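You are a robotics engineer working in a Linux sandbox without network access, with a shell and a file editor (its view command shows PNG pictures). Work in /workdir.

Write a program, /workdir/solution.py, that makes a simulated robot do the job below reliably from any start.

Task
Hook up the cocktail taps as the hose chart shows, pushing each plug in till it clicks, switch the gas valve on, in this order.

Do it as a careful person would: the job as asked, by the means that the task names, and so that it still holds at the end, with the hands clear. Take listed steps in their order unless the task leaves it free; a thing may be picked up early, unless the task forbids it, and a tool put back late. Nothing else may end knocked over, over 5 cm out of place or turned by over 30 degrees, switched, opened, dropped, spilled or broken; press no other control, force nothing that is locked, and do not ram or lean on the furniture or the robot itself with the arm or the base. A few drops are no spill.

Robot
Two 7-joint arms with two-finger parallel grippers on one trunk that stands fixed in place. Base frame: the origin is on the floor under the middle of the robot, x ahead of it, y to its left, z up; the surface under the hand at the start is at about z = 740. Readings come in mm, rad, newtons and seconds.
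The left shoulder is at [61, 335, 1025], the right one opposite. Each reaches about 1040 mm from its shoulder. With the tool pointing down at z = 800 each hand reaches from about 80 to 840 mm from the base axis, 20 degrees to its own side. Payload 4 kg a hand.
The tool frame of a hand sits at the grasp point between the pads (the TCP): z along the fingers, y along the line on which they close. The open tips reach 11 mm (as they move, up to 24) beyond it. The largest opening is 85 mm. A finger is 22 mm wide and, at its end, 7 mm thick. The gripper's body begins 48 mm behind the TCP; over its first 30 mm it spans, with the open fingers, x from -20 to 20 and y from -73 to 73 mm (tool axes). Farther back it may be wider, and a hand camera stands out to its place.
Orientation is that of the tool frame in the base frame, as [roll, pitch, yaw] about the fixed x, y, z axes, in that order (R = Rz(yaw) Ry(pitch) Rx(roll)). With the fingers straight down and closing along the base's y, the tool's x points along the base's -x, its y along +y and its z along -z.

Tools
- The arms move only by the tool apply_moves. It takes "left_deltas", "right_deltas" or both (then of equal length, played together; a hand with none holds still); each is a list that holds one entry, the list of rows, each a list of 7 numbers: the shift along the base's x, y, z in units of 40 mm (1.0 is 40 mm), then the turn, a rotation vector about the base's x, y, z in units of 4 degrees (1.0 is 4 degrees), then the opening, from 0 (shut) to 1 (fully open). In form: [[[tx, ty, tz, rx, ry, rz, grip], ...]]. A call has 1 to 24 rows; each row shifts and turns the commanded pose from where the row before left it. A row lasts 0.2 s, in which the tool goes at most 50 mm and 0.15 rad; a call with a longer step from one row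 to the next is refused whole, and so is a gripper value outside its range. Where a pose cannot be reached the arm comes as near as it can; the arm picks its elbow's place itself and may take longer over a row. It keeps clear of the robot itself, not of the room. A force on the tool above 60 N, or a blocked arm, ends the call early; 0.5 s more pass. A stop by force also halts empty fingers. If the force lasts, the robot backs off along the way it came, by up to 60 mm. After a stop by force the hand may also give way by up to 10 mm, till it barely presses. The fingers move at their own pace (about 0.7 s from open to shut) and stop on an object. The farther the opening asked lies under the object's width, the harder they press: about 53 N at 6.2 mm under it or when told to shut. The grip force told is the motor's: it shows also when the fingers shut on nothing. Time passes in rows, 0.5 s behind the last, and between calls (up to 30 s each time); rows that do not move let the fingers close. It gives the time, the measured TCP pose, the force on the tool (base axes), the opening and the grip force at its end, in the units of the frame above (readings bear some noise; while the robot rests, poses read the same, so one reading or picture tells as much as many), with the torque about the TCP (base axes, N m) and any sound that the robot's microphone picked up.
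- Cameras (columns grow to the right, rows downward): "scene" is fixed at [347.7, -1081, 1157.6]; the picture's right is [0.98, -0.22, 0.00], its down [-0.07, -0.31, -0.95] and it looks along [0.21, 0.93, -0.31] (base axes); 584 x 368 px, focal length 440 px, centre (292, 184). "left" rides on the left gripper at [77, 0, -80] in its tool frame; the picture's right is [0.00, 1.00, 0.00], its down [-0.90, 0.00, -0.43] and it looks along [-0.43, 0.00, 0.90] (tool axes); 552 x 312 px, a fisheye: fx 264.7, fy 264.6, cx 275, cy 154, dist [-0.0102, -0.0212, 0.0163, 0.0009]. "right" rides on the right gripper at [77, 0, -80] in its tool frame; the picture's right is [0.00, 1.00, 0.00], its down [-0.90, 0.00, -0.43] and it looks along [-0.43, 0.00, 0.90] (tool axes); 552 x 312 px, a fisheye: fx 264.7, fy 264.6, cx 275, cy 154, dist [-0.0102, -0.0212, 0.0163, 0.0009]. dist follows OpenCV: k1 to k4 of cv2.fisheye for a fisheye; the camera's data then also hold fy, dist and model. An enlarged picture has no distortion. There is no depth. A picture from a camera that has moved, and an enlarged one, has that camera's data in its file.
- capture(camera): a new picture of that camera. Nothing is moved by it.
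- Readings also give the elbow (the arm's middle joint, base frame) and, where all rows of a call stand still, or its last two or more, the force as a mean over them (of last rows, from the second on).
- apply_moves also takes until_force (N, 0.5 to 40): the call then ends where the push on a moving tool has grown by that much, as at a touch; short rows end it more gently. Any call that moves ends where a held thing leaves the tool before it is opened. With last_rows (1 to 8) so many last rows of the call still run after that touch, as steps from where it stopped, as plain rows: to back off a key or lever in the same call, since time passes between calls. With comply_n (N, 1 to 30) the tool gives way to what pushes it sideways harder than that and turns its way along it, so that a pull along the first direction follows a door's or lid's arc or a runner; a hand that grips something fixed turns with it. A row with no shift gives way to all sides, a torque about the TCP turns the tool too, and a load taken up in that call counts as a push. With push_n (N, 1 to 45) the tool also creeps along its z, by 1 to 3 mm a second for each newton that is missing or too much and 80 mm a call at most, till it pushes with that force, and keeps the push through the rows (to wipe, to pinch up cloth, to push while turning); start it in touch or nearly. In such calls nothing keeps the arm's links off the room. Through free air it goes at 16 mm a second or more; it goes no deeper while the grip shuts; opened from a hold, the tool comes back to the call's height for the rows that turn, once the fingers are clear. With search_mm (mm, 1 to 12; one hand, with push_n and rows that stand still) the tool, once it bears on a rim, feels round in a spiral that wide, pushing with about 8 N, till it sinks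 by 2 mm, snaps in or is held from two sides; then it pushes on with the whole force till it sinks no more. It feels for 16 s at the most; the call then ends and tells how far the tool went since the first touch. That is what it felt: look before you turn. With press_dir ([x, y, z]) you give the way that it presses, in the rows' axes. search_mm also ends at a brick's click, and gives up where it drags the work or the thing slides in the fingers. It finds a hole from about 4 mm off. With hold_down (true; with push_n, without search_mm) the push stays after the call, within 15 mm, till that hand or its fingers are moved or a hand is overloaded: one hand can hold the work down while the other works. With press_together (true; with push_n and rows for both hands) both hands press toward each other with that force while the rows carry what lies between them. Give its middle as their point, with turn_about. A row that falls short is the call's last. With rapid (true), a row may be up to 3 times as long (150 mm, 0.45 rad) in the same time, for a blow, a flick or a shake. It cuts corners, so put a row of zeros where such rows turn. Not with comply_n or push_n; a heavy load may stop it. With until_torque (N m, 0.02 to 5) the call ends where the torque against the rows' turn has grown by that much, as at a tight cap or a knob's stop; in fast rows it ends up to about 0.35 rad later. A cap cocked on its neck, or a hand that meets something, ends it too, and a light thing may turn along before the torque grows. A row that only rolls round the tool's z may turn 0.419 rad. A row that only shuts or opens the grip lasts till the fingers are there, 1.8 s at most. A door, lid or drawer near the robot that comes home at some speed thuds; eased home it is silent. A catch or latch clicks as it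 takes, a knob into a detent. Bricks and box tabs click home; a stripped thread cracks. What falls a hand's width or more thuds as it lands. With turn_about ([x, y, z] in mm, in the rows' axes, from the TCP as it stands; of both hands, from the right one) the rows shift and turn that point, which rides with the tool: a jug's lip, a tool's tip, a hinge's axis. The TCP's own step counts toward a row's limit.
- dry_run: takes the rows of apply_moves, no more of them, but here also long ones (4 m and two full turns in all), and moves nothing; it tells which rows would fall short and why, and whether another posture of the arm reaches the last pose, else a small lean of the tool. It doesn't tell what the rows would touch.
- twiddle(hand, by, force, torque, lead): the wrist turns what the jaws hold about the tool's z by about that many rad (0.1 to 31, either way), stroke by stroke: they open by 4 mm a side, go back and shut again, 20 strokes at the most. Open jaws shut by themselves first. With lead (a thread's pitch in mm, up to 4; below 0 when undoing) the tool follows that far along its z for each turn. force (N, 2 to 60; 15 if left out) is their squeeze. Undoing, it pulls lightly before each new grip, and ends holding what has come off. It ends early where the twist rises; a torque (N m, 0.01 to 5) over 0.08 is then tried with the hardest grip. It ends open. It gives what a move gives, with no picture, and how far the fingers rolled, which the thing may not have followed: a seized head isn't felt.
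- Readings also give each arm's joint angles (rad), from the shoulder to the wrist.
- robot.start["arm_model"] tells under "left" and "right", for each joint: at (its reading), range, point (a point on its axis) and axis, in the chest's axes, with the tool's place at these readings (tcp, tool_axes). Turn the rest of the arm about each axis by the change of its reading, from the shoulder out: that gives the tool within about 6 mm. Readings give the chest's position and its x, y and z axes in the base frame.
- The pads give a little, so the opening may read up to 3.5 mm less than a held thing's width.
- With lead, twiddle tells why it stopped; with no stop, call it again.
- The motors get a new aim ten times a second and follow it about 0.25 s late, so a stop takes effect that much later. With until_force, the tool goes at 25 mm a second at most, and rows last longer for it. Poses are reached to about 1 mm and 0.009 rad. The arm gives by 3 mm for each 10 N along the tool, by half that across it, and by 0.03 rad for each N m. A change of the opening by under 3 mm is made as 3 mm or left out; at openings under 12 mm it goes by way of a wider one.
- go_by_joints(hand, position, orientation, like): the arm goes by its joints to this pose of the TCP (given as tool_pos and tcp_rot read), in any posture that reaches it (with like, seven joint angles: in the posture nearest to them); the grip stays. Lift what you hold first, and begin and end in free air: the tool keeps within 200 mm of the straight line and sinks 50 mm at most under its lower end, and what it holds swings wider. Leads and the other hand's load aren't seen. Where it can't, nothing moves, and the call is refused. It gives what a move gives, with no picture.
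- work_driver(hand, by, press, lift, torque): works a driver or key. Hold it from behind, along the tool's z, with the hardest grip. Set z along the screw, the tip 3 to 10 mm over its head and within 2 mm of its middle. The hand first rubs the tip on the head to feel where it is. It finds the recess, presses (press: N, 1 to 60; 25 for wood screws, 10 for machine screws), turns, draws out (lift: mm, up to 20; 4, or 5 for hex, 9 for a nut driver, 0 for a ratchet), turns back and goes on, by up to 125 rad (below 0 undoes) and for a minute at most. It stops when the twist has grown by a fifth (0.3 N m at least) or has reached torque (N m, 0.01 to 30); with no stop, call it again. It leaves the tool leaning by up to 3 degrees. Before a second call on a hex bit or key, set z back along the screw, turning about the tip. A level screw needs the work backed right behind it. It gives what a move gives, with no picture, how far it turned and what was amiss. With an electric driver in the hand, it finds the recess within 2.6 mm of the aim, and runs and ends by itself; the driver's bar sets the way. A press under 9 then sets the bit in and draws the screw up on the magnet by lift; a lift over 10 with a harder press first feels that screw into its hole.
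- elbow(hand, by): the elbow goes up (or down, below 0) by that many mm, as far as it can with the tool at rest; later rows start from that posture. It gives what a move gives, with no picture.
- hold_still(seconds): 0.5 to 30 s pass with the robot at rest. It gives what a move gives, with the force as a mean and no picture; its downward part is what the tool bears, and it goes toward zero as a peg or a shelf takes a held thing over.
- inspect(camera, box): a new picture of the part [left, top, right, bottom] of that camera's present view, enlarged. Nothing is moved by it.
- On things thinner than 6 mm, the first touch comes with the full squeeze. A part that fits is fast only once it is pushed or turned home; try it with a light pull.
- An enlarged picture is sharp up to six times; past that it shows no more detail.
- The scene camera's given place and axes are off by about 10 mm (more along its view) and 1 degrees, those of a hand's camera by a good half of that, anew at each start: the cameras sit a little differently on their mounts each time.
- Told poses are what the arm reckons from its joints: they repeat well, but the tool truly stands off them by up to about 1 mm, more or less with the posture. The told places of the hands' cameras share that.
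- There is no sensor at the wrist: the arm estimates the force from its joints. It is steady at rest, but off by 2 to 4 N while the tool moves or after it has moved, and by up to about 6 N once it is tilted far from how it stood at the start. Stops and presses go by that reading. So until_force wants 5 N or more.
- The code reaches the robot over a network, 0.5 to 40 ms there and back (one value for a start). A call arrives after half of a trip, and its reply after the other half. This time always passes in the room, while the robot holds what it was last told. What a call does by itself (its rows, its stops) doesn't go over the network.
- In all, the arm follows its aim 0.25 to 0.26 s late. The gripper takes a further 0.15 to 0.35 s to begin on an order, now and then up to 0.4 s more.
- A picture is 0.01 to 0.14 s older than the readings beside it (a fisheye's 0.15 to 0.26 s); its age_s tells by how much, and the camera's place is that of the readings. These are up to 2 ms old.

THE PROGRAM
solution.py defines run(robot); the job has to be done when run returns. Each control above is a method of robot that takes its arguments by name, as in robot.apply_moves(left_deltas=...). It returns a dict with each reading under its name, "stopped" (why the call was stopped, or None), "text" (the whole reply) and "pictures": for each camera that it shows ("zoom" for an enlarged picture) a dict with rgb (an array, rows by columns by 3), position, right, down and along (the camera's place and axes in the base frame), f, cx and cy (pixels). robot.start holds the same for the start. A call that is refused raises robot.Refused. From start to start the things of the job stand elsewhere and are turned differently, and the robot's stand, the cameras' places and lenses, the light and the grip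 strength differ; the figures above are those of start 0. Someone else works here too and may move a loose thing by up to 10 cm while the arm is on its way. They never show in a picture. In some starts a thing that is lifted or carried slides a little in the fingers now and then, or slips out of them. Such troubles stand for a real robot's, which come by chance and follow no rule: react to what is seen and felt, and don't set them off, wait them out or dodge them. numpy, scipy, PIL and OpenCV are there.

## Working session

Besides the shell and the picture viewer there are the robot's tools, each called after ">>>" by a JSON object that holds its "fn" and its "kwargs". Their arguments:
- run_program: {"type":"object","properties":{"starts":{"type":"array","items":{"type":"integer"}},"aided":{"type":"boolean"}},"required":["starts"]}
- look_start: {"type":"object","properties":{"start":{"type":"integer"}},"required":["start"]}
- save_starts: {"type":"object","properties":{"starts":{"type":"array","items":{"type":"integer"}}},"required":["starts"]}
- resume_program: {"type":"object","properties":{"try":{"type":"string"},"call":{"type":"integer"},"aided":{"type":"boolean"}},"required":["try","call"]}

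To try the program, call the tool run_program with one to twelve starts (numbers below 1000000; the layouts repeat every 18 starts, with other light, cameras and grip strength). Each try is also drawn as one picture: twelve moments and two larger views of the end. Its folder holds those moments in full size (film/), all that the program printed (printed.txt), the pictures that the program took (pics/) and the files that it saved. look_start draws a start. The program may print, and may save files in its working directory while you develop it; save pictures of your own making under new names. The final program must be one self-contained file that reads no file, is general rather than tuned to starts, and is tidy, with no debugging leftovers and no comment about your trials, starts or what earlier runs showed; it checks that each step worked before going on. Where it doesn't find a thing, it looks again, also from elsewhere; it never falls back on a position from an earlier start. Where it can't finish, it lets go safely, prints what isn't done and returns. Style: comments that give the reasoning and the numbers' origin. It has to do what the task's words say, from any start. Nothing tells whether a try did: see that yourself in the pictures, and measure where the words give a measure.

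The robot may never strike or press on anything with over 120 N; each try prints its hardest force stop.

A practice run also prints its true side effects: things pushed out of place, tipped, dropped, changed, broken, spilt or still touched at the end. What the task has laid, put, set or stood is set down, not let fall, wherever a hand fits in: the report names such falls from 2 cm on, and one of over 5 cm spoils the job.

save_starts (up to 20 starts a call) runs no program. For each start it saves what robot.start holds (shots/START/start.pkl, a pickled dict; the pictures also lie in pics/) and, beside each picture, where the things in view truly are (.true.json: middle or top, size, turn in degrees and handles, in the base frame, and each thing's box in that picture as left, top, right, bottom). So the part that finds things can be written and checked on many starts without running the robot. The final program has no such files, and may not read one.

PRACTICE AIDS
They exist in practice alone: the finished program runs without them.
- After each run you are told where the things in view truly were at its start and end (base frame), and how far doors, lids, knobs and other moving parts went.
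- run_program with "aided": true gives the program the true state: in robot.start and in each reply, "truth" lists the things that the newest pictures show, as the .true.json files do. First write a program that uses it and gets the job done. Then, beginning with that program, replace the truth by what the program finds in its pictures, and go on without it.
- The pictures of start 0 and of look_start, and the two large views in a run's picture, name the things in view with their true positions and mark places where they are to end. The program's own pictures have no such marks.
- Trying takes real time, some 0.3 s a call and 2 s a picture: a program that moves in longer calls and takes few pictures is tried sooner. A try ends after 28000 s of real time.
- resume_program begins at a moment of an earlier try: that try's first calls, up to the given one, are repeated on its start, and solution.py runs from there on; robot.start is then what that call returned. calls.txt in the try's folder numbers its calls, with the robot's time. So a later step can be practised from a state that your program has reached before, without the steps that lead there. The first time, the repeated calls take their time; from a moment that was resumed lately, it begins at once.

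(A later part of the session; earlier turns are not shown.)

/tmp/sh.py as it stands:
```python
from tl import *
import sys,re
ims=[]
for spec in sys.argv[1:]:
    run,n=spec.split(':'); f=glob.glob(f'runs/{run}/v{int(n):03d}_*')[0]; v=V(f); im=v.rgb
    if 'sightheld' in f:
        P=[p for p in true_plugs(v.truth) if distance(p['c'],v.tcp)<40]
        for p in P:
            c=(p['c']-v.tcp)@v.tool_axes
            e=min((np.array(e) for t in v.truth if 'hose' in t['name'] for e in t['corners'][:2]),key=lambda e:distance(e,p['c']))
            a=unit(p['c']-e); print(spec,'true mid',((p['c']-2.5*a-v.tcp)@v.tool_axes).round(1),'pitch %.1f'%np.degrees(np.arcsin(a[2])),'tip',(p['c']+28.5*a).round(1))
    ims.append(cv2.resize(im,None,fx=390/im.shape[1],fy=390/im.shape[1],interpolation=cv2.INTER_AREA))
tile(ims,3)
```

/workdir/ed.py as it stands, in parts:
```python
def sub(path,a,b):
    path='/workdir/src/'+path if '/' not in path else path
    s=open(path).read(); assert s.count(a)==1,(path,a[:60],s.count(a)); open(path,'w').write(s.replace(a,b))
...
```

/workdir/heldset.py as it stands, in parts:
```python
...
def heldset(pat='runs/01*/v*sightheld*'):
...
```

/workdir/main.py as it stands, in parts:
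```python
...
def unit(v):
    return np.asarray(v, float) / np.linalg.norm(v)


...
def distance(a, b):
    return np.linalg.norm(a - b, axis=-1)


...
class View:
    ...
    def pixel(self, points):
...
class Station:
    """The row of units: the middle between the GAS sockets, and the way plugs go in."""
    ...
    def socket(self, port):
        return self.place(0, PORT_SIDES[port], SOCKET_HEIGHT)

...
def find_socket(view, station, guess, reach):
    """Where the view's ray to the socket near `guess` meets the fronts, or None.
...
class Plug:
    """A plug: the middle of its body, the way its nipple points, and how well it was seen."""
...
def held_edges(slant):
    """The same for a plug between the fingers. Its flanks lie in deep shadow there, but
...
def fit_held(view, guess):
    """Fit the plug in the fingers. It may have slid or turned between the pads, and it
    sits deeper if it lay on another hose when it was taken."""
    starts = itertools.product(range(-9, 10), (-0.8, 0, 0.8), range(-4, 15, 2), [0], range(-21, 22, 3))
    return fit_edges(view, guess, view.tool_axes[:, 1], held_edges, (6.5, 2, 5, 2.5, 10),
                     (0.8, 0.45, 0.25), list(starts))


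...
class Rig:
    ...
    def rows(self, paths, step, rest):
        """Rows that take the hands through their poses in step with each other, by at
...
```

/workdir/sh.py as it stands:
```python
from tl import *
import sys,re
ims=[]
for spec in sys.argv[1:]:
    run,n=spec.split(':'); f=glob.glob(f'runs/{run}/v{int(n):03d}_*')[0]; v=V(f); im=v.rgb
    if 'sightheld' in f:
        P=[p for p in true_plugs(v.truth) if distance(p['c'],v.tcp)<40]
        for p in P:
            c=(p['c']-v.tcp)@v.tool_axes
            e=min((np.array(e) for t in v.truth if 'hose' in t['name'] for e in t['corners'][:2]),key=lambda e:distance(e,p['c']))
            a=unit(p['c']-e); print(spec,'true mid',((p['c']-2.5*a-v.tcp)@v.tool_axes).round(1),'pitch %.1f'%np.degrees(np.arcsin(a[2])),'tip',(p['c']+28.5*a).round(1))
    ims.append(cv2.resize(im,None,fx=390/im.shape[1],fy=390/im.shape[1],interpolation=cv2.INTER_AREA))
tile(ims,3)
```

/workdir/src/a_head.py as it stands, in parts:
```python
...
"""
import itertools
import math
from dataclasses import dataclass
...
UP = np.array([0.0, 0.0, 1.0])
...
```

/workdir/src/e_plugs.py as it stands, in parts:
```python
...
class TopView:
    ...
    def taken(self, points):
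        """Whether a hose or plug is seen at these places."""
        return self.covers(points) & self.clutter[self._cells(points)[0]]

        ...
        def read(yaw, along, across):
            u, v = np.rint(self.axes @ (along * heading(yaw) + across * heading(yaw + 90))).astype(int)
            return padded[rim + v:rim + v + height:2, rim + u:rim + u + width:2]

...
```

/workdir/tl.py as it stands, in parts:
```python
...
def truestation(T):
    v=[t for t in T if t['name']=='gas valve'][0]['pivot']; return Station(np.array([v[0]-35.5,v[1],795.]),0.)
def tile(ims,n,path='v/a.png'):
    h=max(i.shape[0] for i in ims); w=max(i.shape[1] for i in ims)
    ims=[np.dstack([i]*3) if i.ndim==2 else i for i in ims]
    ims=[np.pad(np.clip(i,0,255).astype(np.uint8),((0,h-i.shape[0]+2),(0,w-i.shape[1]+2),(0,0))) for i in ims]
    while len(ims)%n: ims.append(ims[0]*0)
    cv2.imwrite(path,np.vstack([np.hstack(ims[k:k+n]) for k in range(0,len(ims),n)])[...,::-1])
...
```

View /workdir/v/a.png

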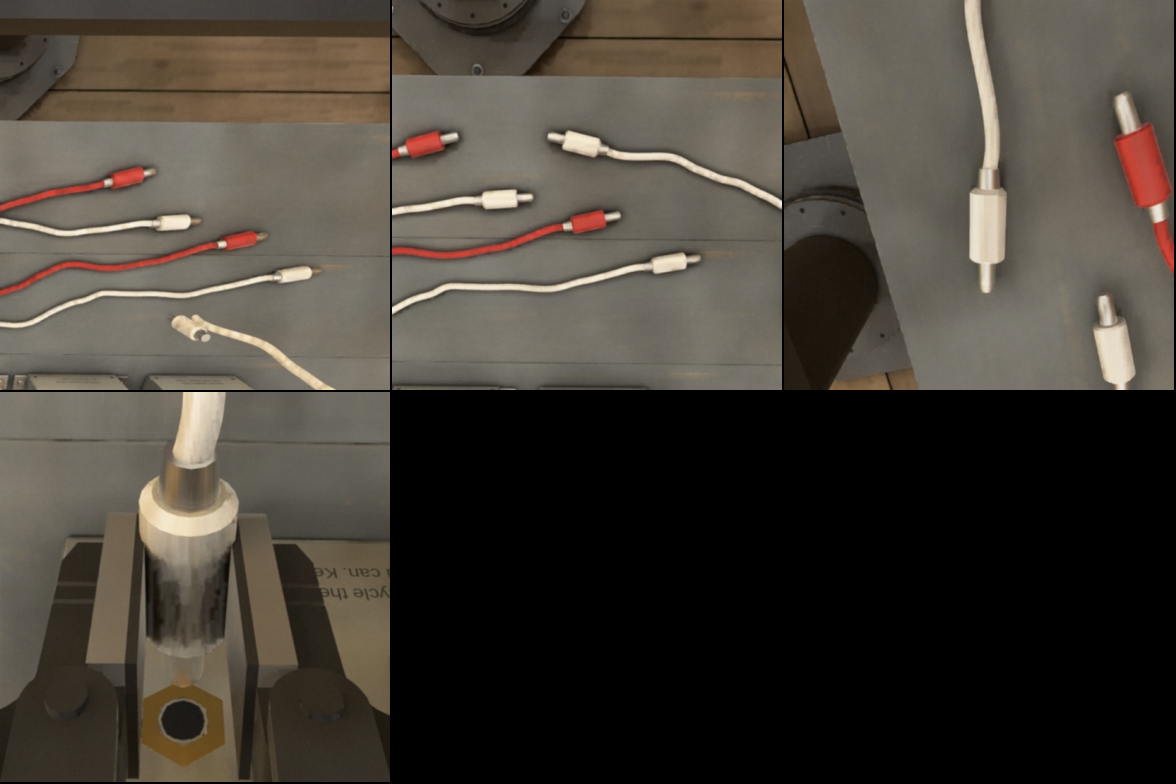

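```bash
cd /workdir && cat src/e_plugs.py | sed -n 1,270p
```

```text
# ---------------------------------------------------------------------------- plugs

@dataclass(eq=False)
class Plug:
    """A plug: the middle of its body, the way its nipple points, and how well it was seen."""
    colour: str
    at: np.ndarray
    axis: np.ndarray
    score: float = 0.0

    @property
    def yaw(self):
        return math.degrees(math.atan2(self.axis[1], self.axis[0]))

    @property
    def pitch(self):
        return math.degrees(math.asin(self.axis[2]))


def standing_out(logs, colour):
    """The measure in which a plug of this colour exceeds whatever lies round it."""
    return logs[..., 0] - logs[..., 1] if colour == "red" else logs[..., 1]


def firmness(contrast):
    """From 0 to 1 for an edge: a faint one in the sun must count nearly as a strong one."""
    contrast = np.maximum(contrast, 0)
    return contrast / (contrast + 0.12)


ANY, COLOURED, LIGHTER = range(3)        # how an edge's inner side differs from its outer one


def open_edges(slant):
    """Points on the edges of a plug in plain view, three to an edge, from close-ups of it.

    `slant` is the cotangent of the angle between the axis and the line of sight. A point
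    is (along, across, toward the camera, outward along, outward across). Each edge comes
    with its weight and its kind of contrast.
    """
    stretch = math.hypot(1, slant)               # lengths along the axis look shorter by this
    far = 1 if slant > 0 else -1                 # the half of a rim that makes the front outline

    def flank(first, last, radius, side):
        return [(a, side * radius, 0, 0, side) for a in np.linspace(first, last, 3)]

    def rim(along, radius, acrosses, half, outward):
        return [(along, b, half * math.sqrt(radius ** 2 - b ** 2), outward * stretch, 0.5 * b / radius)
                for b in acrosses]

    middle = (-1.8, 0, 1.8)
    edges = [(rim(TIP, 2.0, (-1, 0, 1), far, 1), 1.0, ANY),
             (rim(15.1, 7.5 if slant > 0 else 3.3, middle, 1, 1), 1.0, ANY),
             (rim(-BODY_HALF, 5.2, middle, 1, -1), 1.0, ANY),            # body to ferrule
             (rim(-FERRULE, 3.3, middle, 1, -1), 1.0, ANY)]              # ferrule to hose
    for side in (-1, 1):
        edges += [(flank(a, a + 6.5, PLUG_RADIUS, side), 1.0, COLOURED) for a in (-12.0, -2.5, 7.0)]
        edges += [(rim(15.3, 7.6, side * np.array([4.8, 5.6, 6.4]), far, 1), 1.5, COLOURED),
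                  (rim(-14.5, 7.6, side * np.array([5.9, 6.4, 6.9]), -far, -1), 1.0, COLOURED),
                  (flank(min(18 + 8 * max(slant, 0), 27), 28.5, 3.3, side), 0.7, ANY),
                  (flank(-21, -23.5, 4.5, side), 0.3, ANY)]
    return edges


def held_edges(slant):
    """The same for a plug between the fingers. Its flanks lie in deep shadow there, but
    its rings show, and their widths tell how far off they are."""
    edges = [([(a, 3.3 * side, 0, 0, side) for a in (26, 27.5, 29)], 0.5, ANY) for side in (-1, 1)]
    for along, radius, arc, count, weight, kind, way in (
            (-FERRULE, 3.8, 60, 1, 1.0, LIGHTER, 1), (-15.8, 4.5, 60, 1, 1.0, LIGHTER, -1),
            (-14.2, 7.9, 120, 5, 1.0, LIGHTER, 1), (15.25, 7.6, 80, 3, 1.5, COLOURED, 1),
            (TIP, 2.0, 50, 1, 1.0, ANY, 1)):
        angles = np.radians(np.linspace(-arc, arc, 3 * count))
        sin, cos = np.sin(angles), np.cos(angles)
        points = np.c_[along + 0 * sin, radius * sin, radius * cos, way * math.hypot(1, slant) * cos, way * sin]
        edges += [(three, weight, kind) for three in points.reshape(count, 3, 5)]
    return edges


def fit_edges(view, guess, left, model, spread, widths, starts):
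    """Lay a model's edges on those of the picture, from blunt to sharp by `widths`.

    Changes to the guess are told along it, to the `left` and up in mm, then as yaw and
    pitch in degrees. The search sets out from the best of the changes in `starts`, and
    `spread` tells how large they may be expected to be; 0 keeps a value. The score is
    about 0.75 for a clear plug.
    """
    spread = np.array(spread, float)
    frame = np.array([guess.axis, left, np.cross(guess.axis, left)])
    line = guess.at - view.position
    slant = line @ guess.axis / np.linalg.norm(np.cross(line, guess.axis))
    rows, weights, kinds = map(np.array, zip(*model(slant)))
    outward = np.pad(rows[..., 3:], ((0, 0), (0, 0), (0, 1)))
    pixel = np.linalg.norm(line) / view.focal[0]
    logs = log_colour(view.rgb)
    free = spread > 0

    def place(changes):
        axes = guess.axis + np.tan(np.radians(changes[:, 3:])) @ frame[1:]
        return guess.at + changes[:, :3] @ frame, axes / np.linalg.norm(axes, axis=1, keepdims=True)

    def scores(changes, image, width):
        middles, axes = place(changes)
        sides = np.cross(axes, middles - view.position)
        sides /= np.linalg.norm(sides, axis=1, keepdims=True)
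        own = np.stack([rows[..., :3] + way * width * outward for way in (-1, 1)]).reshape(-1, 3)
        points = middles[:, None] + own @ np.stack([axes, sides, np.cross(axes, sides)], 1)
        inner, outer = view.sample(points, image).reshape(len(changes), 2, -1, 3, 3).swapaxes(0, 1)
        step = inner - outer
        contrast = np.choose(kinds[:, None], [np.abs(step).max(-1), standing_out(step, guess.colour), step[..., 0]])
        # A geometric mean, so that a few strong edges can't make up for missing ones.
        return np.exp(np.log(firmness(contrast).mean(-1) + 0.15) @ weights / weights.sum()) - 0.15

    def best(changes, count, image, width):
        merit = scores(changes, image, width) - 0.01 * ((changes[:, free] / spread[free]) ** 2).sum(1)
        return changes[np.argsort(-merit, kind="stable")[:count]]

    def climb(change, image, width):
        for size in (0.6 * width, 0.25 * width):
            for _ in range(12):
                before, change = change, best(change + moves * size, 1, image, width)[0]
                if (change == before).all():
                    break
        return change

    moves = np.zeros((3 ** free.sum(), 5))
    moves[:, free] = list(itertools.product((0, -1, 1), repeat=free.sum()))
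    moves *= [1, 1, 1, 2.5, 5]
    if free[2]:                                  # the picture changes least along the line of sight
        moves[:, :3] = moves[:, :3] @ np.array([[1, 0, 0], [0, 1, 0], 4 * frame @ unit(line)])
    changes = np.array(starts, float)
    for width, count in zip(np.maximum(widths, 1.3 * pixel), (24, 8, 4, 2)):
        image = cv2.GaussianBlur(logs, (0, 0), 0.45 * width / pixel)
        changes = np.array([climb(change, image, width) for change in best(changes, count, image, width)])
    changes = best(changes, 1, image, width)
    middles, axes = place(changes)
    return Plug(guess.colour, middles[0], axes[0], scores(changes, image, width)[0])


def fit_level(view, guess, along, across, yaw, starts=(0,)):
    """Fit a level plug in plain view at a known height; `starts` are shifts along it."""
    return fit_edges(view, guess, heading(guess.yaw + 90), open_edges, (along, across, 0, yaw, 0),
                     (2.0, 1.2, 0.7, 0.5), [(start, 0, 0, 0, 0) for start in starts])


def fit_held(view, guess):
    """Fit the plug in the fingers. It may have slid or turned between the pads, and it
    sits deeper if it lay on another hose when it was taken."""
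    starts = itertools.product(range(-9, 10), (-0.8, 0, 0.8), range(-4, 15, 2), [0], range(-21, 22, 3))
    return fit_edges(view, guess, view.tool_axes[:, 1], held_edges, (6.5, 2, 5, 2.5, 10),
                     (0.8, 0.45, 0.25), list(starts))


def trail(view, plug):
    """From 0 to 1: how clearly a hose leads away from the plug's ferrule."""
    clearness = []
    for turn in range(-40, 41, 10):
        way, side = heading(plug.yaw + 180 + turn), heading(plug.yaw + 90 + turn)
        places = grid(plug.at - FERRULE * plug.axis + 13.5 * way, side, way, 7, 10.5, 3.5)
        values = standing_out(log_colour(view.sample(places)), plug.colour)
        ridge = values[:, 2] - values[:, [0, 4]].mean(1)
        clearness.append(np.exp(np.log(firmness(ridge - 0.08) + 0.1).mean()) - 0.1)
    return max(clearness)


def fit_lying(view, guess):
    """Fit a plug on the table. Its two ends look much alike, so it is taken to point
    against the guess only on clear evidence. Two hoses that cross have a plug's outline
    too, so the score is marked down if the body is patchy or duller than its hose."""
    fits = [fit_level(view, Plug(guess.colour, guess.at, way * guess.axis), 4, 3, 8) for way in (1, -1)]
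    forward, backward = (fit.score + 0.3 * trail(view, fit) for fit in fits)
    plug = fits[1] if backward > forward + 0.14 else fits[0]
    plug.score = max(fit.score for fit in fits)
    side = unit(np.cross(plug.axis, plug.at - view.position))
    body = log_colour(view.sample(grid(plug.at, plug.axis, side, 10, 5, 2.5)))
    around = log_colour(view.sample(grid(plug.at, plug.axis, side, 40, 24, 4.0)))
    if (np.median(standing_out(body, "red")) > 0.45) != (plug.colour == "red"):
        plug.score = 0.0
    body, around = standing_out(body, plug.colour), standing_out(around, plug.colour)
    patchy = np.median(np.ptp(body, axis=0)) - 0.25
    dull = np.percentile(around, 90) - np.median(body)
    plug.score -= 0.15 * max(patchy, 0) + 0.3 * max(dull, 0)
    return plug


class TopView:
    """A view cast on the plane of the lying plugs' axes, one pixel to the millimetre."""

    def __init__(self, view, middle, half_length, half_depth, station):
        self.view = view
        self.axes = np.array([-station.left, -station.inward])
        self.places = grid([middle[0], middle[1], TABLE + PLUG_RADIUS], *self.axes,
                           half_length, half_depth, 1.0)
        self.seen = view.shows(self.places, 8) & station.on_counter(self.places, -40)
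        self.logs = cv2.GaussianBlur(log_colour(view.sample(self.places)), (0, 0), 0.9)
        self.clutter = self._clutter()

    def _cells(self, points):
        uv = np.rint((np.asarray(points) - self.places[0, 0]) @ self.axes.T).astype(int)
        inside = np.clip(uv, 0, np.array(self.seen.shape[::-1]) - 1)
        return (inside[..., 1], inside[..., 0]), (inside == uv).all(-1)

    def covers(self, points):
        cells, inside = self._cells(points)
        return inside & self.seen[cells]

    def taken(self, points):
        """Whether a hose or plug is seen at these places."""
        return self.covers(points) & self.clutter[self._cells(points)[0]]

    def _clutter(self):
        # Hoses are both narrow and lighter than most of what lies round them; a patch of
        # sun is only the latter, a strip of table between two shadows only the former.
        light = self.logs[..., 0].copy()
        narrow = cv2.morphologyEx(light, cv2.MORPH_TOPHAT, disc(15))
        lighter = light - cv2.medianBlur((light * 44 + 0.5).astype(np.uint8), 61) / 44
        peak = cv2.dilate(narrow, disc(7))
        burnt_out = light > log_colour(245)
        white = (narrow > np.maximum(0.14, 0.5 * peak)) & ((lighter > 0.14) | burnt_out)
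        white |= burnt_out & (narrow > 0.06)
        red = standing_out(self.logs, "red")
        mask = (white | (red - np.median(red) > 0.45)).astype(np.uint8)
        return cv2.morphologyEx(mask, cv2.MORPH_OPEN, disc(3)) > 0

    def plugs(self, colour, most, behind):
        """Plugs of this colour, the best seen first: oblongs of a body's size are sought
        in all places and directions, and the `most` best are then fitted. They are
        expected to point away from the place `behind`."""
        rim, (height, width) = 24, self.seen.shape
        padded = np.pad(standing_out(self.logs, colour), rim, mode="edge")

        def read(yaw, along, across):
            u, v = np.rint(self.axes @ (along * heading(yaw) + across * heading(yaw + 90))).astype(int)
            return padded[rim + v:rim + v + height:2, rim + u:rim + u + width:2]

        yaws, oblong = np.arange(0.0, 180.0, 7.5), []
        for yaw in yaws:
            total = 0
            for i, j in itertools.product((-1, 1), repeat=2):
                flank = sum(read(yaw, a * i, 5.5 * j) - read(yaw, a * i, 10.5 * j) for a in (3, 11)) / 2
                corner = read(yaw, 11 * i, 5.5 * j) - read(yaw, 21 * i, 6.5 * j)
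                total = total + np.log(firmness(flank) + 0.1) + np.log(firmness(corner) + 0.1)
            oblong.append(np.exp(total / 8) - 0.1)
        best, yaw_at = np.max(oblong, 0) * self.seen[::2, ::2], yaws[np.argmax(oblong, 0)]
        places, found = self.places[::2, ::2], []
        for _ in range(most):
            at = np.unravel_index(best.argmax(), best.shape)
            if best[at] < 0.2:
                break
            best[np.linalg.norm(places - places[at], axis=-1) < 13] = 0
            axis = heading(yaw_at[at])
            axis *= math.copysign(1, axis @ (places[at] - behind))
            found.append(fit_lying(self.view, Plug(colour, places[at], axis)))
        return distinct(found)


def distinct(plugs):
    """Of plugs that lie in one another's place, keep the best seen."""
    kept = []
    for plug in sorted(plugs, key=lambda plug: -plug.score):
        if all(abs((plug.at - k.at) @ k.axis) > 28 or np.linalg.norm(np.cross(plug.at - k.at, k.axis)) > 11
               for k in kept):
            kept.append(plug)
    return kept
```

```bash
cd /workdir && cat theld.py heldset.py tl.py | cut -c1-220; ./py sh.py 025_start32:23 025_start32:49 025_start31:35 025_start31:53 025_start20:83 025_start32:97
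```

```text
from heldset import *
import sys
H=heldset(*sys.argv[1:])
def prior(v,colour):
    t=np.radians(8); return Plug(colour,v.tcp+v.tool_axes@np.array([-2.5,0,18.2]),v.tool_axes@np.array([-np.cos(t),0,np.sin(t)]))
from multiprocessing import Pool
def one(k):
    f,v,p,t=H[k]; q=fit_held(v,prior(v,p.colour)); e=(q.at+31*q.axis)-(p.at+31*p.axis); return [e[0],e[1],e[2],q.pitch-p.pitch,q.score]
R=np.array(Pool(4).map(one,range(len(H))))
for k in range(len(H)):
    if np.abs(R[k,1:3]).max()>2.2 or abs(R[k,3])>4 or R[k,4]<.53: print(H[k][0][5:21],H[k][2].colour[0],R[k].round(2))
print(len(H),np.median(np.abs(R),0).round(2),np.median(R,0).round(2),R[:,4].min())
from tl import *
def heldset(pat='runs/01*/v*sightheld*'):
    out=[]
    for f in sorted(glob.glob(pat)):
        v=V(f)
        if not v.truth: continue
        P=[t for t in v.truth if 'plug' in t['name'] and distance(np.array(t['centre']),v.tcp)<40]
        if not P: continue
        t=P[0]; c=np.array(t['centre']); pitch=np.radians(t["tilt"]-90)
        a=np.array([np.cos(pitch),0,np.sin(pitch)])
        out.append((f,v,Plug(t['name'].split()[0],c-2.5*a,a),t))
    return out
if __name__=='__main__':
    for f,v,p,t in heldset():
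        m=(p.at-v.tcp)@v.tool_axes; ht=np.degrees(np.arcsin(v.tool_axes[0,2]))
        if abs(t['tilt']-90)>1 or abs(m[2]-18.3)>1.5 or abs(m[0]+2.5)>2.5 or abs(m[1])>1: print(f[5:24],p.colour[0],m.round(1),'ht %.0f'%ht,t['tilt'],t['yaw'],t['foot_top_z'],v.picture['gap'])
    print(len(heldset()))
import pickle, json, glob, time
from main import *
from dev import true_plugs
np.set_printoptions(suppress=True,linewidth=170)
def L(p): return pickle.load(open(p,'rb'))
def R_of(e): return Rotation.from_euler('xyz',e).as_matrix()
NOM=(np.array([77.,0,-80]),np.array([[0,1,0],[-0.9028,0,-0.43],[-0.43,0,0.9028]]).T)
def V(path,mount=None):
    p=L(path)
    if 'jpg' in p: p['rgb']=cv2.imdecode(p['jpg'],1)
    v=View(p,p['tcp'],p['R'],p.get('mount',NOM) if mount is None else mount); v.truth=p.get('truth'); v.name=path; return v
def startviews(i):
    s=L(f'shots/{i}/start.pkl')
    return [View(s['pictures'][h],np.array(s[h+'_tool_pos']),R_of(s[h+'_tcp_rot']),NOM) for h in('left','right')]
def starttruth(i):
    th={}
    for c in ['scene','left','right']:
        for t in json.load(open(f'shots/{i}/pics/000_{c}.true.json'))['things']: th[(t['name'],tuple(t['centre']))]=t
    return list(th.values())
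def truestation(T):
    v=[t for t in T if t['name']=='gas valve'][0]['pivot']; return Station(np.array([v[0]-35.5,v[1],795.]),0.)
def tile(ims,n,path='v/a.png'):
    h=max(i.shape[0] for i in ims); w=max(i.shape[1] for i in ims)
    ims=[np.dstack([i]*3) if i.ndim==2 else i for i in ims]
    ims=[np.pad(np.clip(i,0,255).astype(np.uint8),((0,h-i.shape[0]+2),(0,w-i.shape[1]+2),(0,0))) for i in ims]
    while len(ims)%n: ims.append(ims[0]*0)
    cv2.imwrite(path,np.vstack([np.hstack(ims[k:k+n]) for k in range(0,len(ims),n)])[...,::-1])
def calibrated(run):
    import os
    c=f'{run}/cal.pkl'
    if os.path.exists(c): return L(c)
    T=L(f'{run}/truth0.pkl'); ts=truestation(T)
    vs=[(f.split('_')[-1][:-4],V(f)) for f in sorted(glob.glob(f'{run}/v*calib*'))]
    told={h:v.picture['mount'] for h,v in vs}; m={}
    st,m0,_=calibrate(vs,ts,told)
    for h in told:
        S=[(v,*s) for hh,v in vs if hh==h for s in sight_sockets(v.remounted(m0[h]),st,5)]
        def un(p): return (told[h][0]+p[:3],Rotation.from_rotvec(p[3:],degrees=True).as_matrix()@told[h][1])
        def res(p): return np.r_[np.ravel([np.cross(ts.socket(k)-v.remounted(un(p)).position,v.remounted(un(p)).ray(px)) for v,k,px in S])/.7,p/([6]*3+[.6]*3)]
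        m[h]=un(least_squares(res,np.zeros(6),loss='cauchy').x)
    pickle.dump((T,ts,m),open(c,'wb')); return T,ts,m
def hand_of(f): return f.split('_')[-1][:-4]
def overlay(v,p,crop=None):
    im=v.rgb.copy(); line=p.at-v.position
    rows=np.array([e[0] for e in open_edges(line@p.axis/np.linalg.norm(np.cross(line,p.axis)))],float); side=unit(np.cross(p.axis,line))
    r=rows.reshape(-1,5)
    for u in v.pixel(p.at+r[:,:3]@np.array([p.axis,side,np.cross(p.axis,side)])): cv2.circle(im,tuple(np.rint(u).astype(int)),1,(0,255,0),-1)
    return im
025_start32:23 true mid [ 1.5  0.2 18.2] pitch 5.8 tip [ 555.3 -521.   797.9]
025_start32:49 true mid [-3.   1.6 20.8] pitch 57.8 tip [ 543.2 -350.5  818.1]
025_start31:35 true mid [-5.1  1.5 17.2] pitch 29.0 tip [ 625.2 -273.8  810.8]
025_start31:53 true mid [-3.1 -0.1 19. ] pitch 16.7 tip [651.9  78.7 803.2]
025_start20:83 true mid [-1.4  0.2 16.7] pitch -3.3 tip [704.4  50.  794.4]
025_start32:97 true mid [-3.3 -0.6 18.7] pitch 14.8 tip [550.  237.6 804.3]
```

View /workdir/v/a.png

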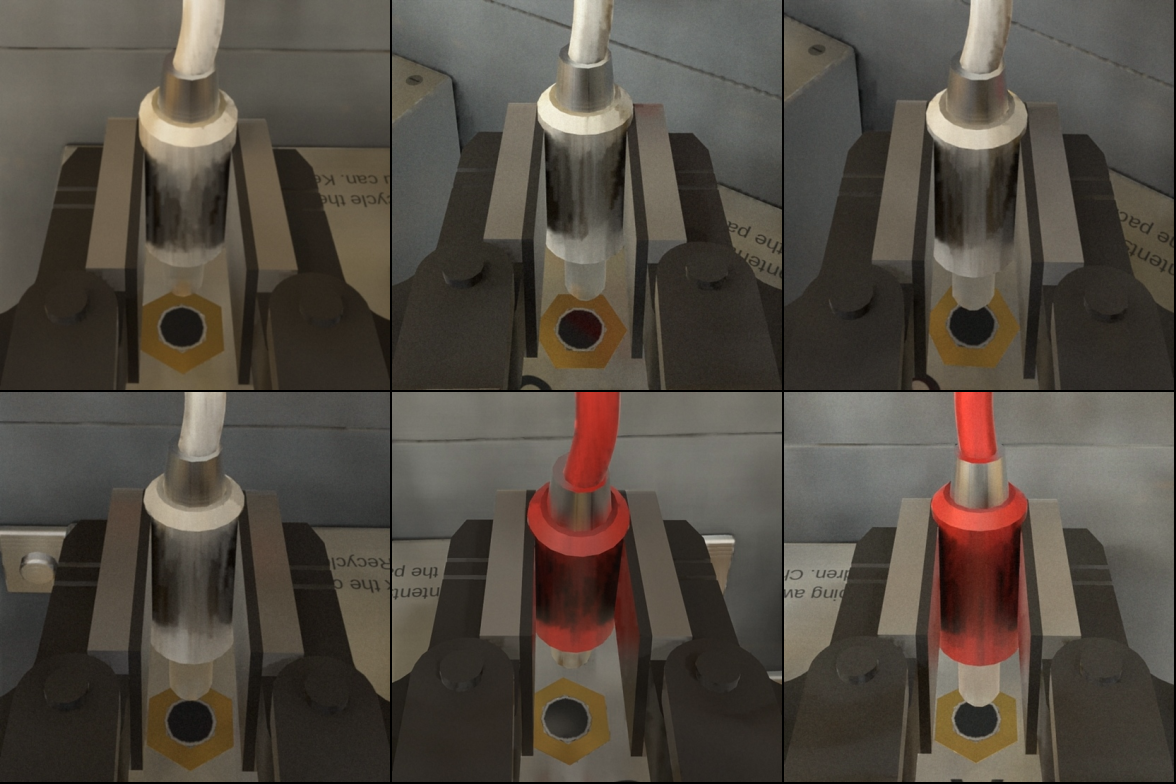

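```bash
cd /workdir && cat > x20.py <<'E'
from heldset import *
import sys
from multiprocessing import Pool
H=heldset('runs/025*/v*sightheld*')+heldset('runs/016*/v*sightheld*')+heldset('runs/01[0-5]*/v*sightheld*')
def prior(v,colour):
    t=np.radians(8); return Plug(colour,v.tcp+v.tool_axes@np.array([-2.5,0,18.2]),v.tool_axes@np.array([-np.cos(t),0,np.sin(t)]))
def one(k):
    f,v,p,t=H[k]; q=fit_held(v,prior(v,p.colour)); e=(q.at+31*q.axis)-(p.at+31*p.axis); m=(p.at-v.tcp)@v.tool_axes; a=p.axis@v.tool_axes
    return [e[0],e[1],e[2],q.pitch-p.pitch,q.score,m[0],m[2],np.degrees(np.arctan2(a[2],-a[0]))]
if __name__=='__main__':
    R=np.array(Pool(2).map(one,range(len(H))))
    for k in range(len(H)):
        if np.abs(R[k,1:3]).max()>2.5 or abs(R[k,3])>4 or R[k,4]<.5 or abs(R[k,7]-8)>7: print(H[k][0][5:21],H[k][2].colour[0],R[k].round(2))
    print(len(H),np.median(np.abs(R),0).round(2),np.median(R,0).round(2),R[:,4].min()); print(np.percentile(R[:,5:],[0,2,10,50,90,98,100],axis=0).round(1).T)
E
time ./py x20.py
```

```text
025_start20/v083 r [-0.15 -0.34 -0.05  0.33  0.65 -1.44 16.4  17.06]
025_start31/v035 w [-1.82  8.27  9.62 10.55  0.56 -2.3  17.1   5.61]
025_start32/v019 w [ 1.75  0.19 10.39 15.1   0.49  2.83 17.57  8.19]
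025_start32/v023 w [-4.94 -0.68 12.85  9.45  0.52  1.45 17.97  7.79]
025_start32/v049 w [-3.08  5.39 12.54 12.71  0.53 -2.04 18.94  5.56]
016_start14/v049 w [-0.91  0.64  0.91  0.97  0.58 -1.31 18.85  0.12]
016_start14/v054 w [-1.43  1.13  1.04  0.56  0.64 -2.82 19.36  0.92]
016_start14/v055 w [-0.29  1.23  0.48  0.75  0.57 -1.59 18.84 -1.29]
016_start14/v061 w [-1.23  0.89  0.35  0.65  0.55 -0.97 18.34  0.29]
016_start14/v074 w [-0.64  0.75  0.74  1.29  0.52 -0.63 17.58 -0.14]
016_start14/v080 w [-0.81  1.11  0.28  0.64  0.61 -2.21 17.43 -0.71]
010_start0/v019_ w [ 0.04  0.49  0.17  0.52  0.68 -2.04 16.28 15.79]
010_start0/v092_ r [-1.77  0.11  0.14  0.09  0.63 -2.17 17.81  0.69]
010_start5/v066_ w [-0.41 -0.02  1.13  0.79  0.56  0.14 18.48  0.99]
010_start9/v073_ w [-0.06 -0.68 -0.01  0.81  0.65 -0.1  17.85 -0.5 ]
010_start9/v086_ w [ 0.62 -0.29 -0.82  0.56  0.6  -1.16 17.87  0.09]
010_start9/v087_ w [-0.23 -0.07  0.09  1.5   0.54 -1.6  18.14 -1.  ]
010_start9/v095_ w [ 1.13  0.76  1.04  0.87  0.65 -3.29 16.92 15.02]
010_start9/v176_ r [ 3.69 -0.62 -2.7   2.64  0.5  -0.42 17.79 -0.21]
012_start14/v034 w [-2.57 -0.09  3.89  2.12  0.58 -2.79 19.64  9.02]
012_start16/v105 w [-1.26  0.02  0.99 -0.57  0.64 -3.57 10.56  0.51]
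012_start16/v106 w [-1.17  0.38 -0.5   0.23  0.61 -4.28  8.94 -5.09]
012_start16/v107 w [-1.06  0.89 -0.16  0.47  0.61 -4.11  9.08 -5.49]
012_start2/v097_ r [ 0.22  1.33 -0.14  1.21  0.64 -3.1  15.79 17.69]
012_start2/v098_ r [-0.7   0.5  -0.18  0.92  0.66 -3.68 16.93  0.08]
182 [ 0.7   0.52  0.46  0.91  0.66  2.84 18.01  7.79] [-0.6   0.33  0.35  0.91  0.66 -2.84 18.01  7.79] 0.48810363585560235
[[-8.1 -6.4 -4.1 -2.8 -1.4  1.1  2.8]
 [ 8.8  9.4 17.  18.  18.9 19.3 19.8]
 [-5.5 -0.8  2.8  7.8  8.4 14.6 17.7]]
real	0m43.324s
user	1m20.743s
sys	0m3.425s
```

```bash
cd /workdir && cat > x21.py <<'E'
from x20 import *
def pts(v,p):
    line=p.at-v.position; rows=np.array([e[0] for e in held_edges(line@p.axis/np.linalg.norm(np.cross(line,p.axis)))],float).reshape(-1,5); side=unit(np.cross(p.axis,line))
    return v.pixel(p.at+rows[:,:3]@np.array([p.axis,side,np.cross(p.axis,side)]))
ims=[]
for f,v,p,t in H:
    if f[5:21] in sys.argv[1:]:
        q=fit_held(v,prior(v,p.colour)); c=v.pixel(p.at+3*p.axis); k=1.0
        im=(255*(v.rgb/255.)**.6).astype(np.uint8).copy()
        for P,col in((pts(v,p),(0,255,0)),(pts(v,q),(255,0,0))):
            for u in P: cv2.circle(im,tuple(np.rint(u).astype(int)),2,col,-1)
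        h=int(42*v.focal[0]/distance(p.at,v.position)); w=int(h*.45); x,y=c.astype(int)
        ims.append(cv2.resize(im[max(y-h,0):y+h,max(x-w,0):x+w],(290,640),interpolation=cv2.INTER_AREA)); print(v.rgb.shape,h)
tile(ims,4)
E
./py x21.py 025_start31/v035 025_start32/v019 025_start32/v023 025_start32/v049
```

```text
(552, 552, 3) 341
(552, 552, 3) 335
(552, 552, 3) 331
(552, 552, 3) 329
```

View /workdir/v/a.png

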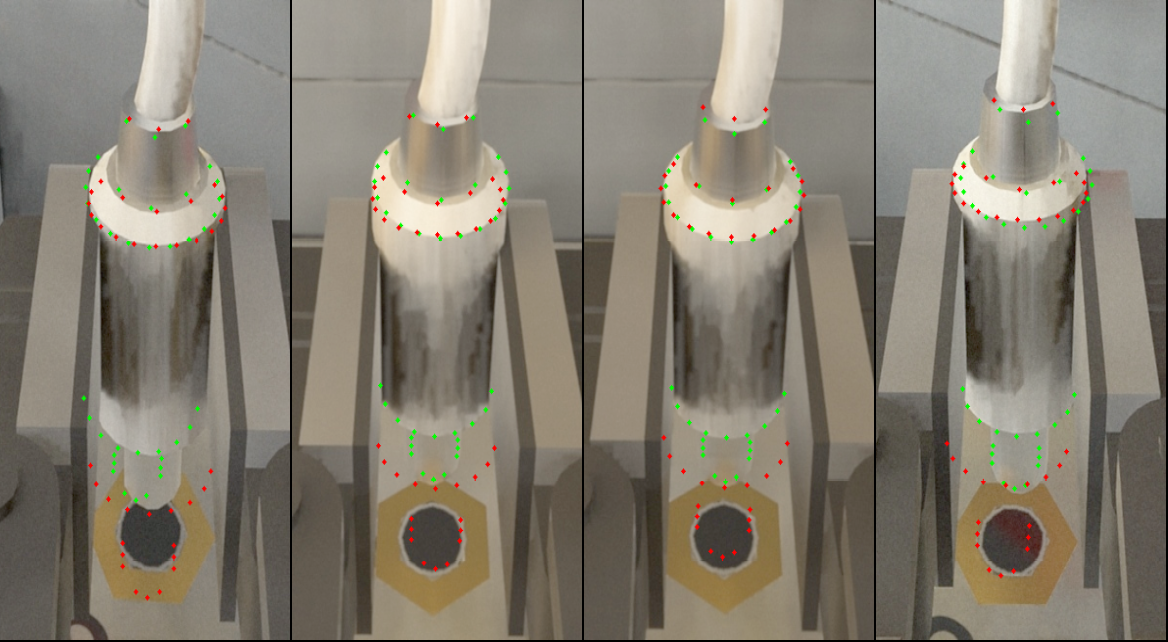

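```bash
cd /workdir && cat src/b_view.py src/f_checks.py; grep -n "def find_socket" -A32 src/c_station.py
```

```text
# ---------------------------------------------------------------------------- pictures

class View:
    """A hand camera's picture, with the tool's pose and the camera's mount on the tool.

    The camera's place is worked out from the tool's, so that a better mount can be
    put in later and so that what is seen is told in the same terms as the moves.
    """

    def __init__(self, picture, tcp, tool_axes, mount, hand=None):
        self.picture, self.hand = picture, hand
        self.rgb = np.ascontiguousarray(picture["rgb"])
        self.tcp, self.tool_axes = tcp, tool_axes
        self.position = tcp + tool_axes @ mount[0]
        self.axes = tool_axes @ mount[1]            # columns: right, down, along
        self.focal = np.array([picture["f"], picture.get("fy", picture["f"])])
        self.centre = np.array([picture["cx"], picture["cy"]])
        self.dist = picture["dist"] if picture.get("model") == "fisheye" else None

    def remounted(self, mount):
        return View(self.picture, self.tcp, self.tool_axes, mount, self.hand)

    def _bend(self, angle):
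        return 1 + angle ** 2 * np.polyval(self.dist[::-1], angle ** 2)

    def pixel(self, points):
        q = (np.asarray(points, float) - self.position) @ self.axes
        if self.dist is None:
            scale = 1 / np.maximum(q[..., 2], 1e-3)
        else:
            radius = np.hypot(q[..., 0], q[..., 1]) + 1e-9
            angle = np.minimum(np.arctan2(radius, q[..., 2]), 1.5)
            scale = angle * self._bend(angle) / radius
        return self.centre + self.focal * q[..., :2] * scale[..., None]

    def ray(self, pixels):
        q = (np.asarray(pixels, float) - self.centre) / self.focal
        radius = np.hypot(q[..., 0], q[..., 1]) + 1e-9
        angle = np.arctan(radius) if self.dist is None else radius
        if self.dist is not None:
            for _ in range(6):
                angle = radius / self._bend(angle)
        across = q * (np.sin(angle) / radius)[..., None]
        return np.concatenate([across, np.cos(angle)[..., None]], -1) @ self.axes.T

    def shows(self, points, margin=2):
        uv = self.pixel(points)
        height, width = self.rgb.shape[:2]
        inside = ((uv >= margin) & (uv <= [width - 1 - margin, height - 1 - margin])).all(-1)
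        if self.dist is not None:                   # the fisheye's corners are black
            inside &= np.linalg.norm(uv - self.centre, axis=-1) < 272 - margin
        return inside

    def sample(self, points, image=None):
        """The picture's colours, or those of a filtered copy, at a 2-d array of places."""
        uv = self.pixel(points).astype(np.float32)
        image = self.rgb.astype(np.float32) if image is None else image
        return cv2.remap(image, uv[..., 0], uv[..., 1], cv2.INTER_LINEAR,
                         borderMode=cv2.BORDER_REPLICATE)


def grid(middle, across, down, half_across, half_down, step):
    """Places on a plane, as the pixels of a picture of it would lie."""
    u = np.arange(-round(half_across / step), round(half_across / step) + 1) * step
    v = np.arange(-round(half_down / step), round(half_down / step) + 1) * step
    return (np.asarray(middle, float) + u[None, :, None] * np.asarray(across, float)
            + v[:, None, None] * np.asarray(down, float))


def log_colour(rgb):
    """In logarithms, light and colour cast are offsets; the 12 tames the grain in the dark."""
    return np.log(np.asarray(rgb, np.float32) + 12)


def chroma(logs):
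    return np.stack([logs[..., 0] - logs[..., 1], logs[..., 2] - logs[..., 1]], -1)


def disc(diameter):
    size = max(1, int(round(diameter))) | 1
    return cv2.getStructuringElement(cv2.MORPH_ELLIPSE, (size, size))


# Which way each label's colour lies from grey, as (log red/green, log blue/green).
LABEL_HUES = np.array([unit(h) for h in ((1.0, 0.0), (0.2, -1.0), (-0.9, -0.4), (-0.8, 0.6))])


def hue_strength(tint, hue):
    """How far a tint goes toward a hue, less what it strays from it."""
    return tint @ hue - np.abs(tint @ [-hue[1], hue[0]])


def seated_plug(view, station, port, colour):
    """The plug seen in this socket, or None. The nipple is hidden, so it scores less."""
    home = Plug(colour, station.home(port), station.inward)
    plug = fit_level(view, home, 10, 1.5, 2, starts=(0, -5, -10))
    return plug if plug.score > 0.3 else None


# ---------------------------------------------------------------------------- the valve

def find_handle(view, station):
    """The yellow handle's middle and its turn from OFF (along the row), or None."""
    step = 0.5
    places = grid(station.place(*HANDLE_PLACE), station.left, station.inward, 48, 48, step)
    logs = cv2.GaussianBlur(log_colour(view.sample(places)), (0, 0), 1.5)
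    yellow = logs[..., 1] - logs[..., 2]
    mask = (yellow > np.median(yellow) + 0.3).astype(np.uint8)
    mask = cv2.morphologyEx(mask, cv2.MORPH_OPEN, disc(8 / step))        # drops the copper pipe
    labels = cv2.connectedComponents(mask)[1]
    label = labels[len(labels) // 2, len(labels) // 2]
    if label == 0:
        return None
    points = places[labels == label]
    spreads, ways = np.linalg.eigh(np.cov(points[:, :2].T))
    length = math.sqrt(12 * spreads[1])                                  # of an even bar
    if not 0.8 < length / (2 * HANDLE_HALF[0]) < 1.4:
        return None
    turned = math.degrees(math.atan2(ways[1, 1], ways[0, 1])) - station.yaw - 90
    return points.mean(0), (turned + 45) % 180 - 45


72:def find_socket(view, station, guess, reach):
73-    """Where the view's ray to the socket near `guess` meets the fronts, or None.
74-
75-    A socket is a dark hole in a brass hexagon 17 mm across; the brass tells it from
76-    the letters and screws beside it.
77-    """
78-    step, ring = 0.25, 7.5
79-    places = grid(guess, -station.left, -UP, reach + 13, reach + 13, step)
80-    logs = log_colour(view.sample(places))
81-    radius = np.linalg.norm(grid([0, 0], [1, 0], [0, 1], 13, 13, step), axis=-1)
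82-
83-    def mean_over(values, inner, outer):
84-        weight = np.clip((outer - radius) / step, 0, 1) * np.clip((radius - inner) / step, 0, 1)
85-        return cv2.filter2D(values, -1, (weight / weight.sum()).astype(np.float32))
86-
87-    red, warm = logs[..., 0].copy(), logs[..., 0] - logs[..., 2]
88-    hole = mean_over(red, HOLE_RADIUS, ring) - mean_over(red, -1, HOLE_RADIUS)
89-    brass = mean_over(warm, 5.5, 8.0) - mean_over(warm, 10.5, 13.0)
90-    allowed = (np.abs(places - guess).max(-1) <= reach) & (brass > 0.1) & view.shows(places, 12)
91-    hole = np.where(allowed, hole, 0)
92-    at = np.unravel_index(hole.argmax(), hole.shape)
93-    return places[at] if hole[at] > 0.15 else None
94-
95-
96-def sight_sockets(view, station, reach):
97-    """The sockets that a view shows near where they are expected, as (port, pixel)."""
98-    sightings = []
99-    for port in range(len(PORTS)):
100-        guess = station.socket(port)
101-        # Farther off or at a flatter angle a hole is only a few pixels wide.
102-        line = guess - view.position
103-        if view.shows(guess, 20) and np.linalg.norm(line) < 380 and unit(line) @ station.inward > 0.4:
104-            found = find_socket(view, station, guess, reach)
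```

```bash
cd /workdir && cat > e1.py <<'E'
from ed import *
sub('b_view.py','''    def _bend(self, angle):''','''    def without(self, outline):
        """The same view with what lies inside this outline painted over from its edge."""
        mask = np.zeros(self.rgb.shape[:2], np.uint8)
        cv2.fillConvexPoly(mask, np.rint(self.pixel(outline)).astype(np.int32), 1)
        view = copy.copy(self)
        view.rgb = cv2.inpaint(self.rgb, mask, 5, cv2.INPAINT_TELEA)
        return view

    def _bend(self, angle):''')
sub('a_head.py','import itertools\n','import copy\nimport itertools\n')
sub('e_plugs.py','''def fit_held(view, guess):
    """Fit the plug in the fingers. It may have slid or turned between the pads, and it
    sits deeper if it lay on another hose when it was taken."""
    starts''','''def fit_held(view, guess, socket):
    """Fit the plug in the fingers. It may have slid or turned between the pads, and it
    sits deeper if it lay on another hose when it was taken. The socket behind it is
    painted out, as its strong edges could pass for the nipple's faint ones."""
    angles = np.radians(np.arange(0, 360, 15))[:, None]
    view = view.without(socket + 11.5 * (np.cos(angles) * UP + np.sin(angles) * unit(np.cross(UP, guess.axis))))
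    starts''')
E
python3 e1.py; ./build.sh; sed -i 's/q=fit_held(v,prior(v,p.colour))/q=fit_held(v,prior(v,p.colour),sock(v,p))/' x20.py x21.py
python3 - <<'E'
s=open('/workdir/x20.py').read()
s=s.replace("def one(k):","""def sock(v,p):
    st=Station(*v.picture['station']) if v.picture.get('station') else truestation(v.truth)
    g=min((st.socket(k) for k in range(10)),key=lambda s:distance(s,p.at)); s=find_socket(v,st,g,4); return g if s is None else s
def one(k):""").replace(" or abs(R[k,7]-8)>7","")
open('/workdir/x20.py','w').write(s)
E
./py x20.py
```

```text
025_start31/v035 w [-2.32  8.84 10.64 11.4   0.48 -2.3  17.1   5.61]
025_start32/v019 w [-2.86 -0.31 20.71 23.49  0.47  2.83 17.57  8.19]
025_start32/v023 w [-1.29 -0.08  1.06 -0.27  0.5   1.45 17.97  7.79]
025_start32/v049 w [-1.32  1.2   0.49 -0.51  0.49 -2.04 18.94  5.56]
016_start14/v074 w [-1.65  0.69  0.85 -0.1   0.48 -0.63 17.58 -0.14]
016_start14/v085 w [-0.24  1.01 -0.39 -0.12  0.5  -0.94 17.02  7.99]
010_start5/v066_ w [-1.25 -0.15  1.45 -0.27  0.49  0.14 18.48  0.99]
010_start9/v034_ r [-2.   -1.08  3.62  2.2   0.55 -2.74 17.14 12.89]
010_start9/v087_ w [ 0.46 -1.09 -0.77  1.04  0.48 -1.6  18.14 -1.  ]
010_start9/v176_ r [-1.25  0.2  -0.31 -0.56  0.48 -0.42 17.79 -0.21]
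012_start0/v047_ w [-0.78  0.69  2.98  5.08  0.56 -4.13  8.78  4.91]
012_start0/v048_ w [-2.92  1.5   4.26  3.8   0.55 -4.31  9.53  5.08]
012_start0/v049_ w [-1.74  1.59  3.33  4.1   0.57 -3.97  9.17  4.96]
012_start14/v034 w [-0.46  1.78 15.93 19.25  0.49 -2.79 19.64  9.02]
012_start16/v106 w [-1.56  0.35  0.3   0.77  0.46 -4.28  8.94 -5.09]
012_start16/v107 w [-1.7   1.08 -0.33 -0.76  0.46 -4.11  9.08 -5.49]
182 [ 1.62  0.51  0.55  0.45  0.61  2.84 18.01  7.79] [-1.62  0.35  0.53 -0.26  0.61 -2.84 18.01  7.79] 0.4577785150613993
[[-8.1 -6.4 -4.1 -2.8 -1.4  1.1  2.8]
 [ 8.8  9.4 17.  18.  18.9 19.3 19.8]
 [-5.5 -0.8  2.8  7.8  8.4 14.6 17.7]]
```

```bash
cd /workdir && python3 - <<'E'
s=open('/workdir/x21.py').read()
s=s.replace("im=(255*(v.rgb/255.)**.6)","an=np.radians(np.arange(0,360,15))[:,None]; v=v.without(sock(v,p)+11.5*(np.cos(an)*UP+np.sin(an)*np.array([0,1,0]))); im=(255*(v.rgb/255.)**.6)").replace("c=v.pixel(p.at+3*p.axis)","c=v.pixel(p.at+8*p.axis)")
open('/workdir/x21.py','w').write(s)
E
./py x21.py 025_start31/v035 025_start32/v019 012_start14/v034 012_start0/v048_
```

```text
(552, 552, 3) 341
(552, 552, 3) 335
(552, 552, 3) 418
(552, 552, 3) 415
```

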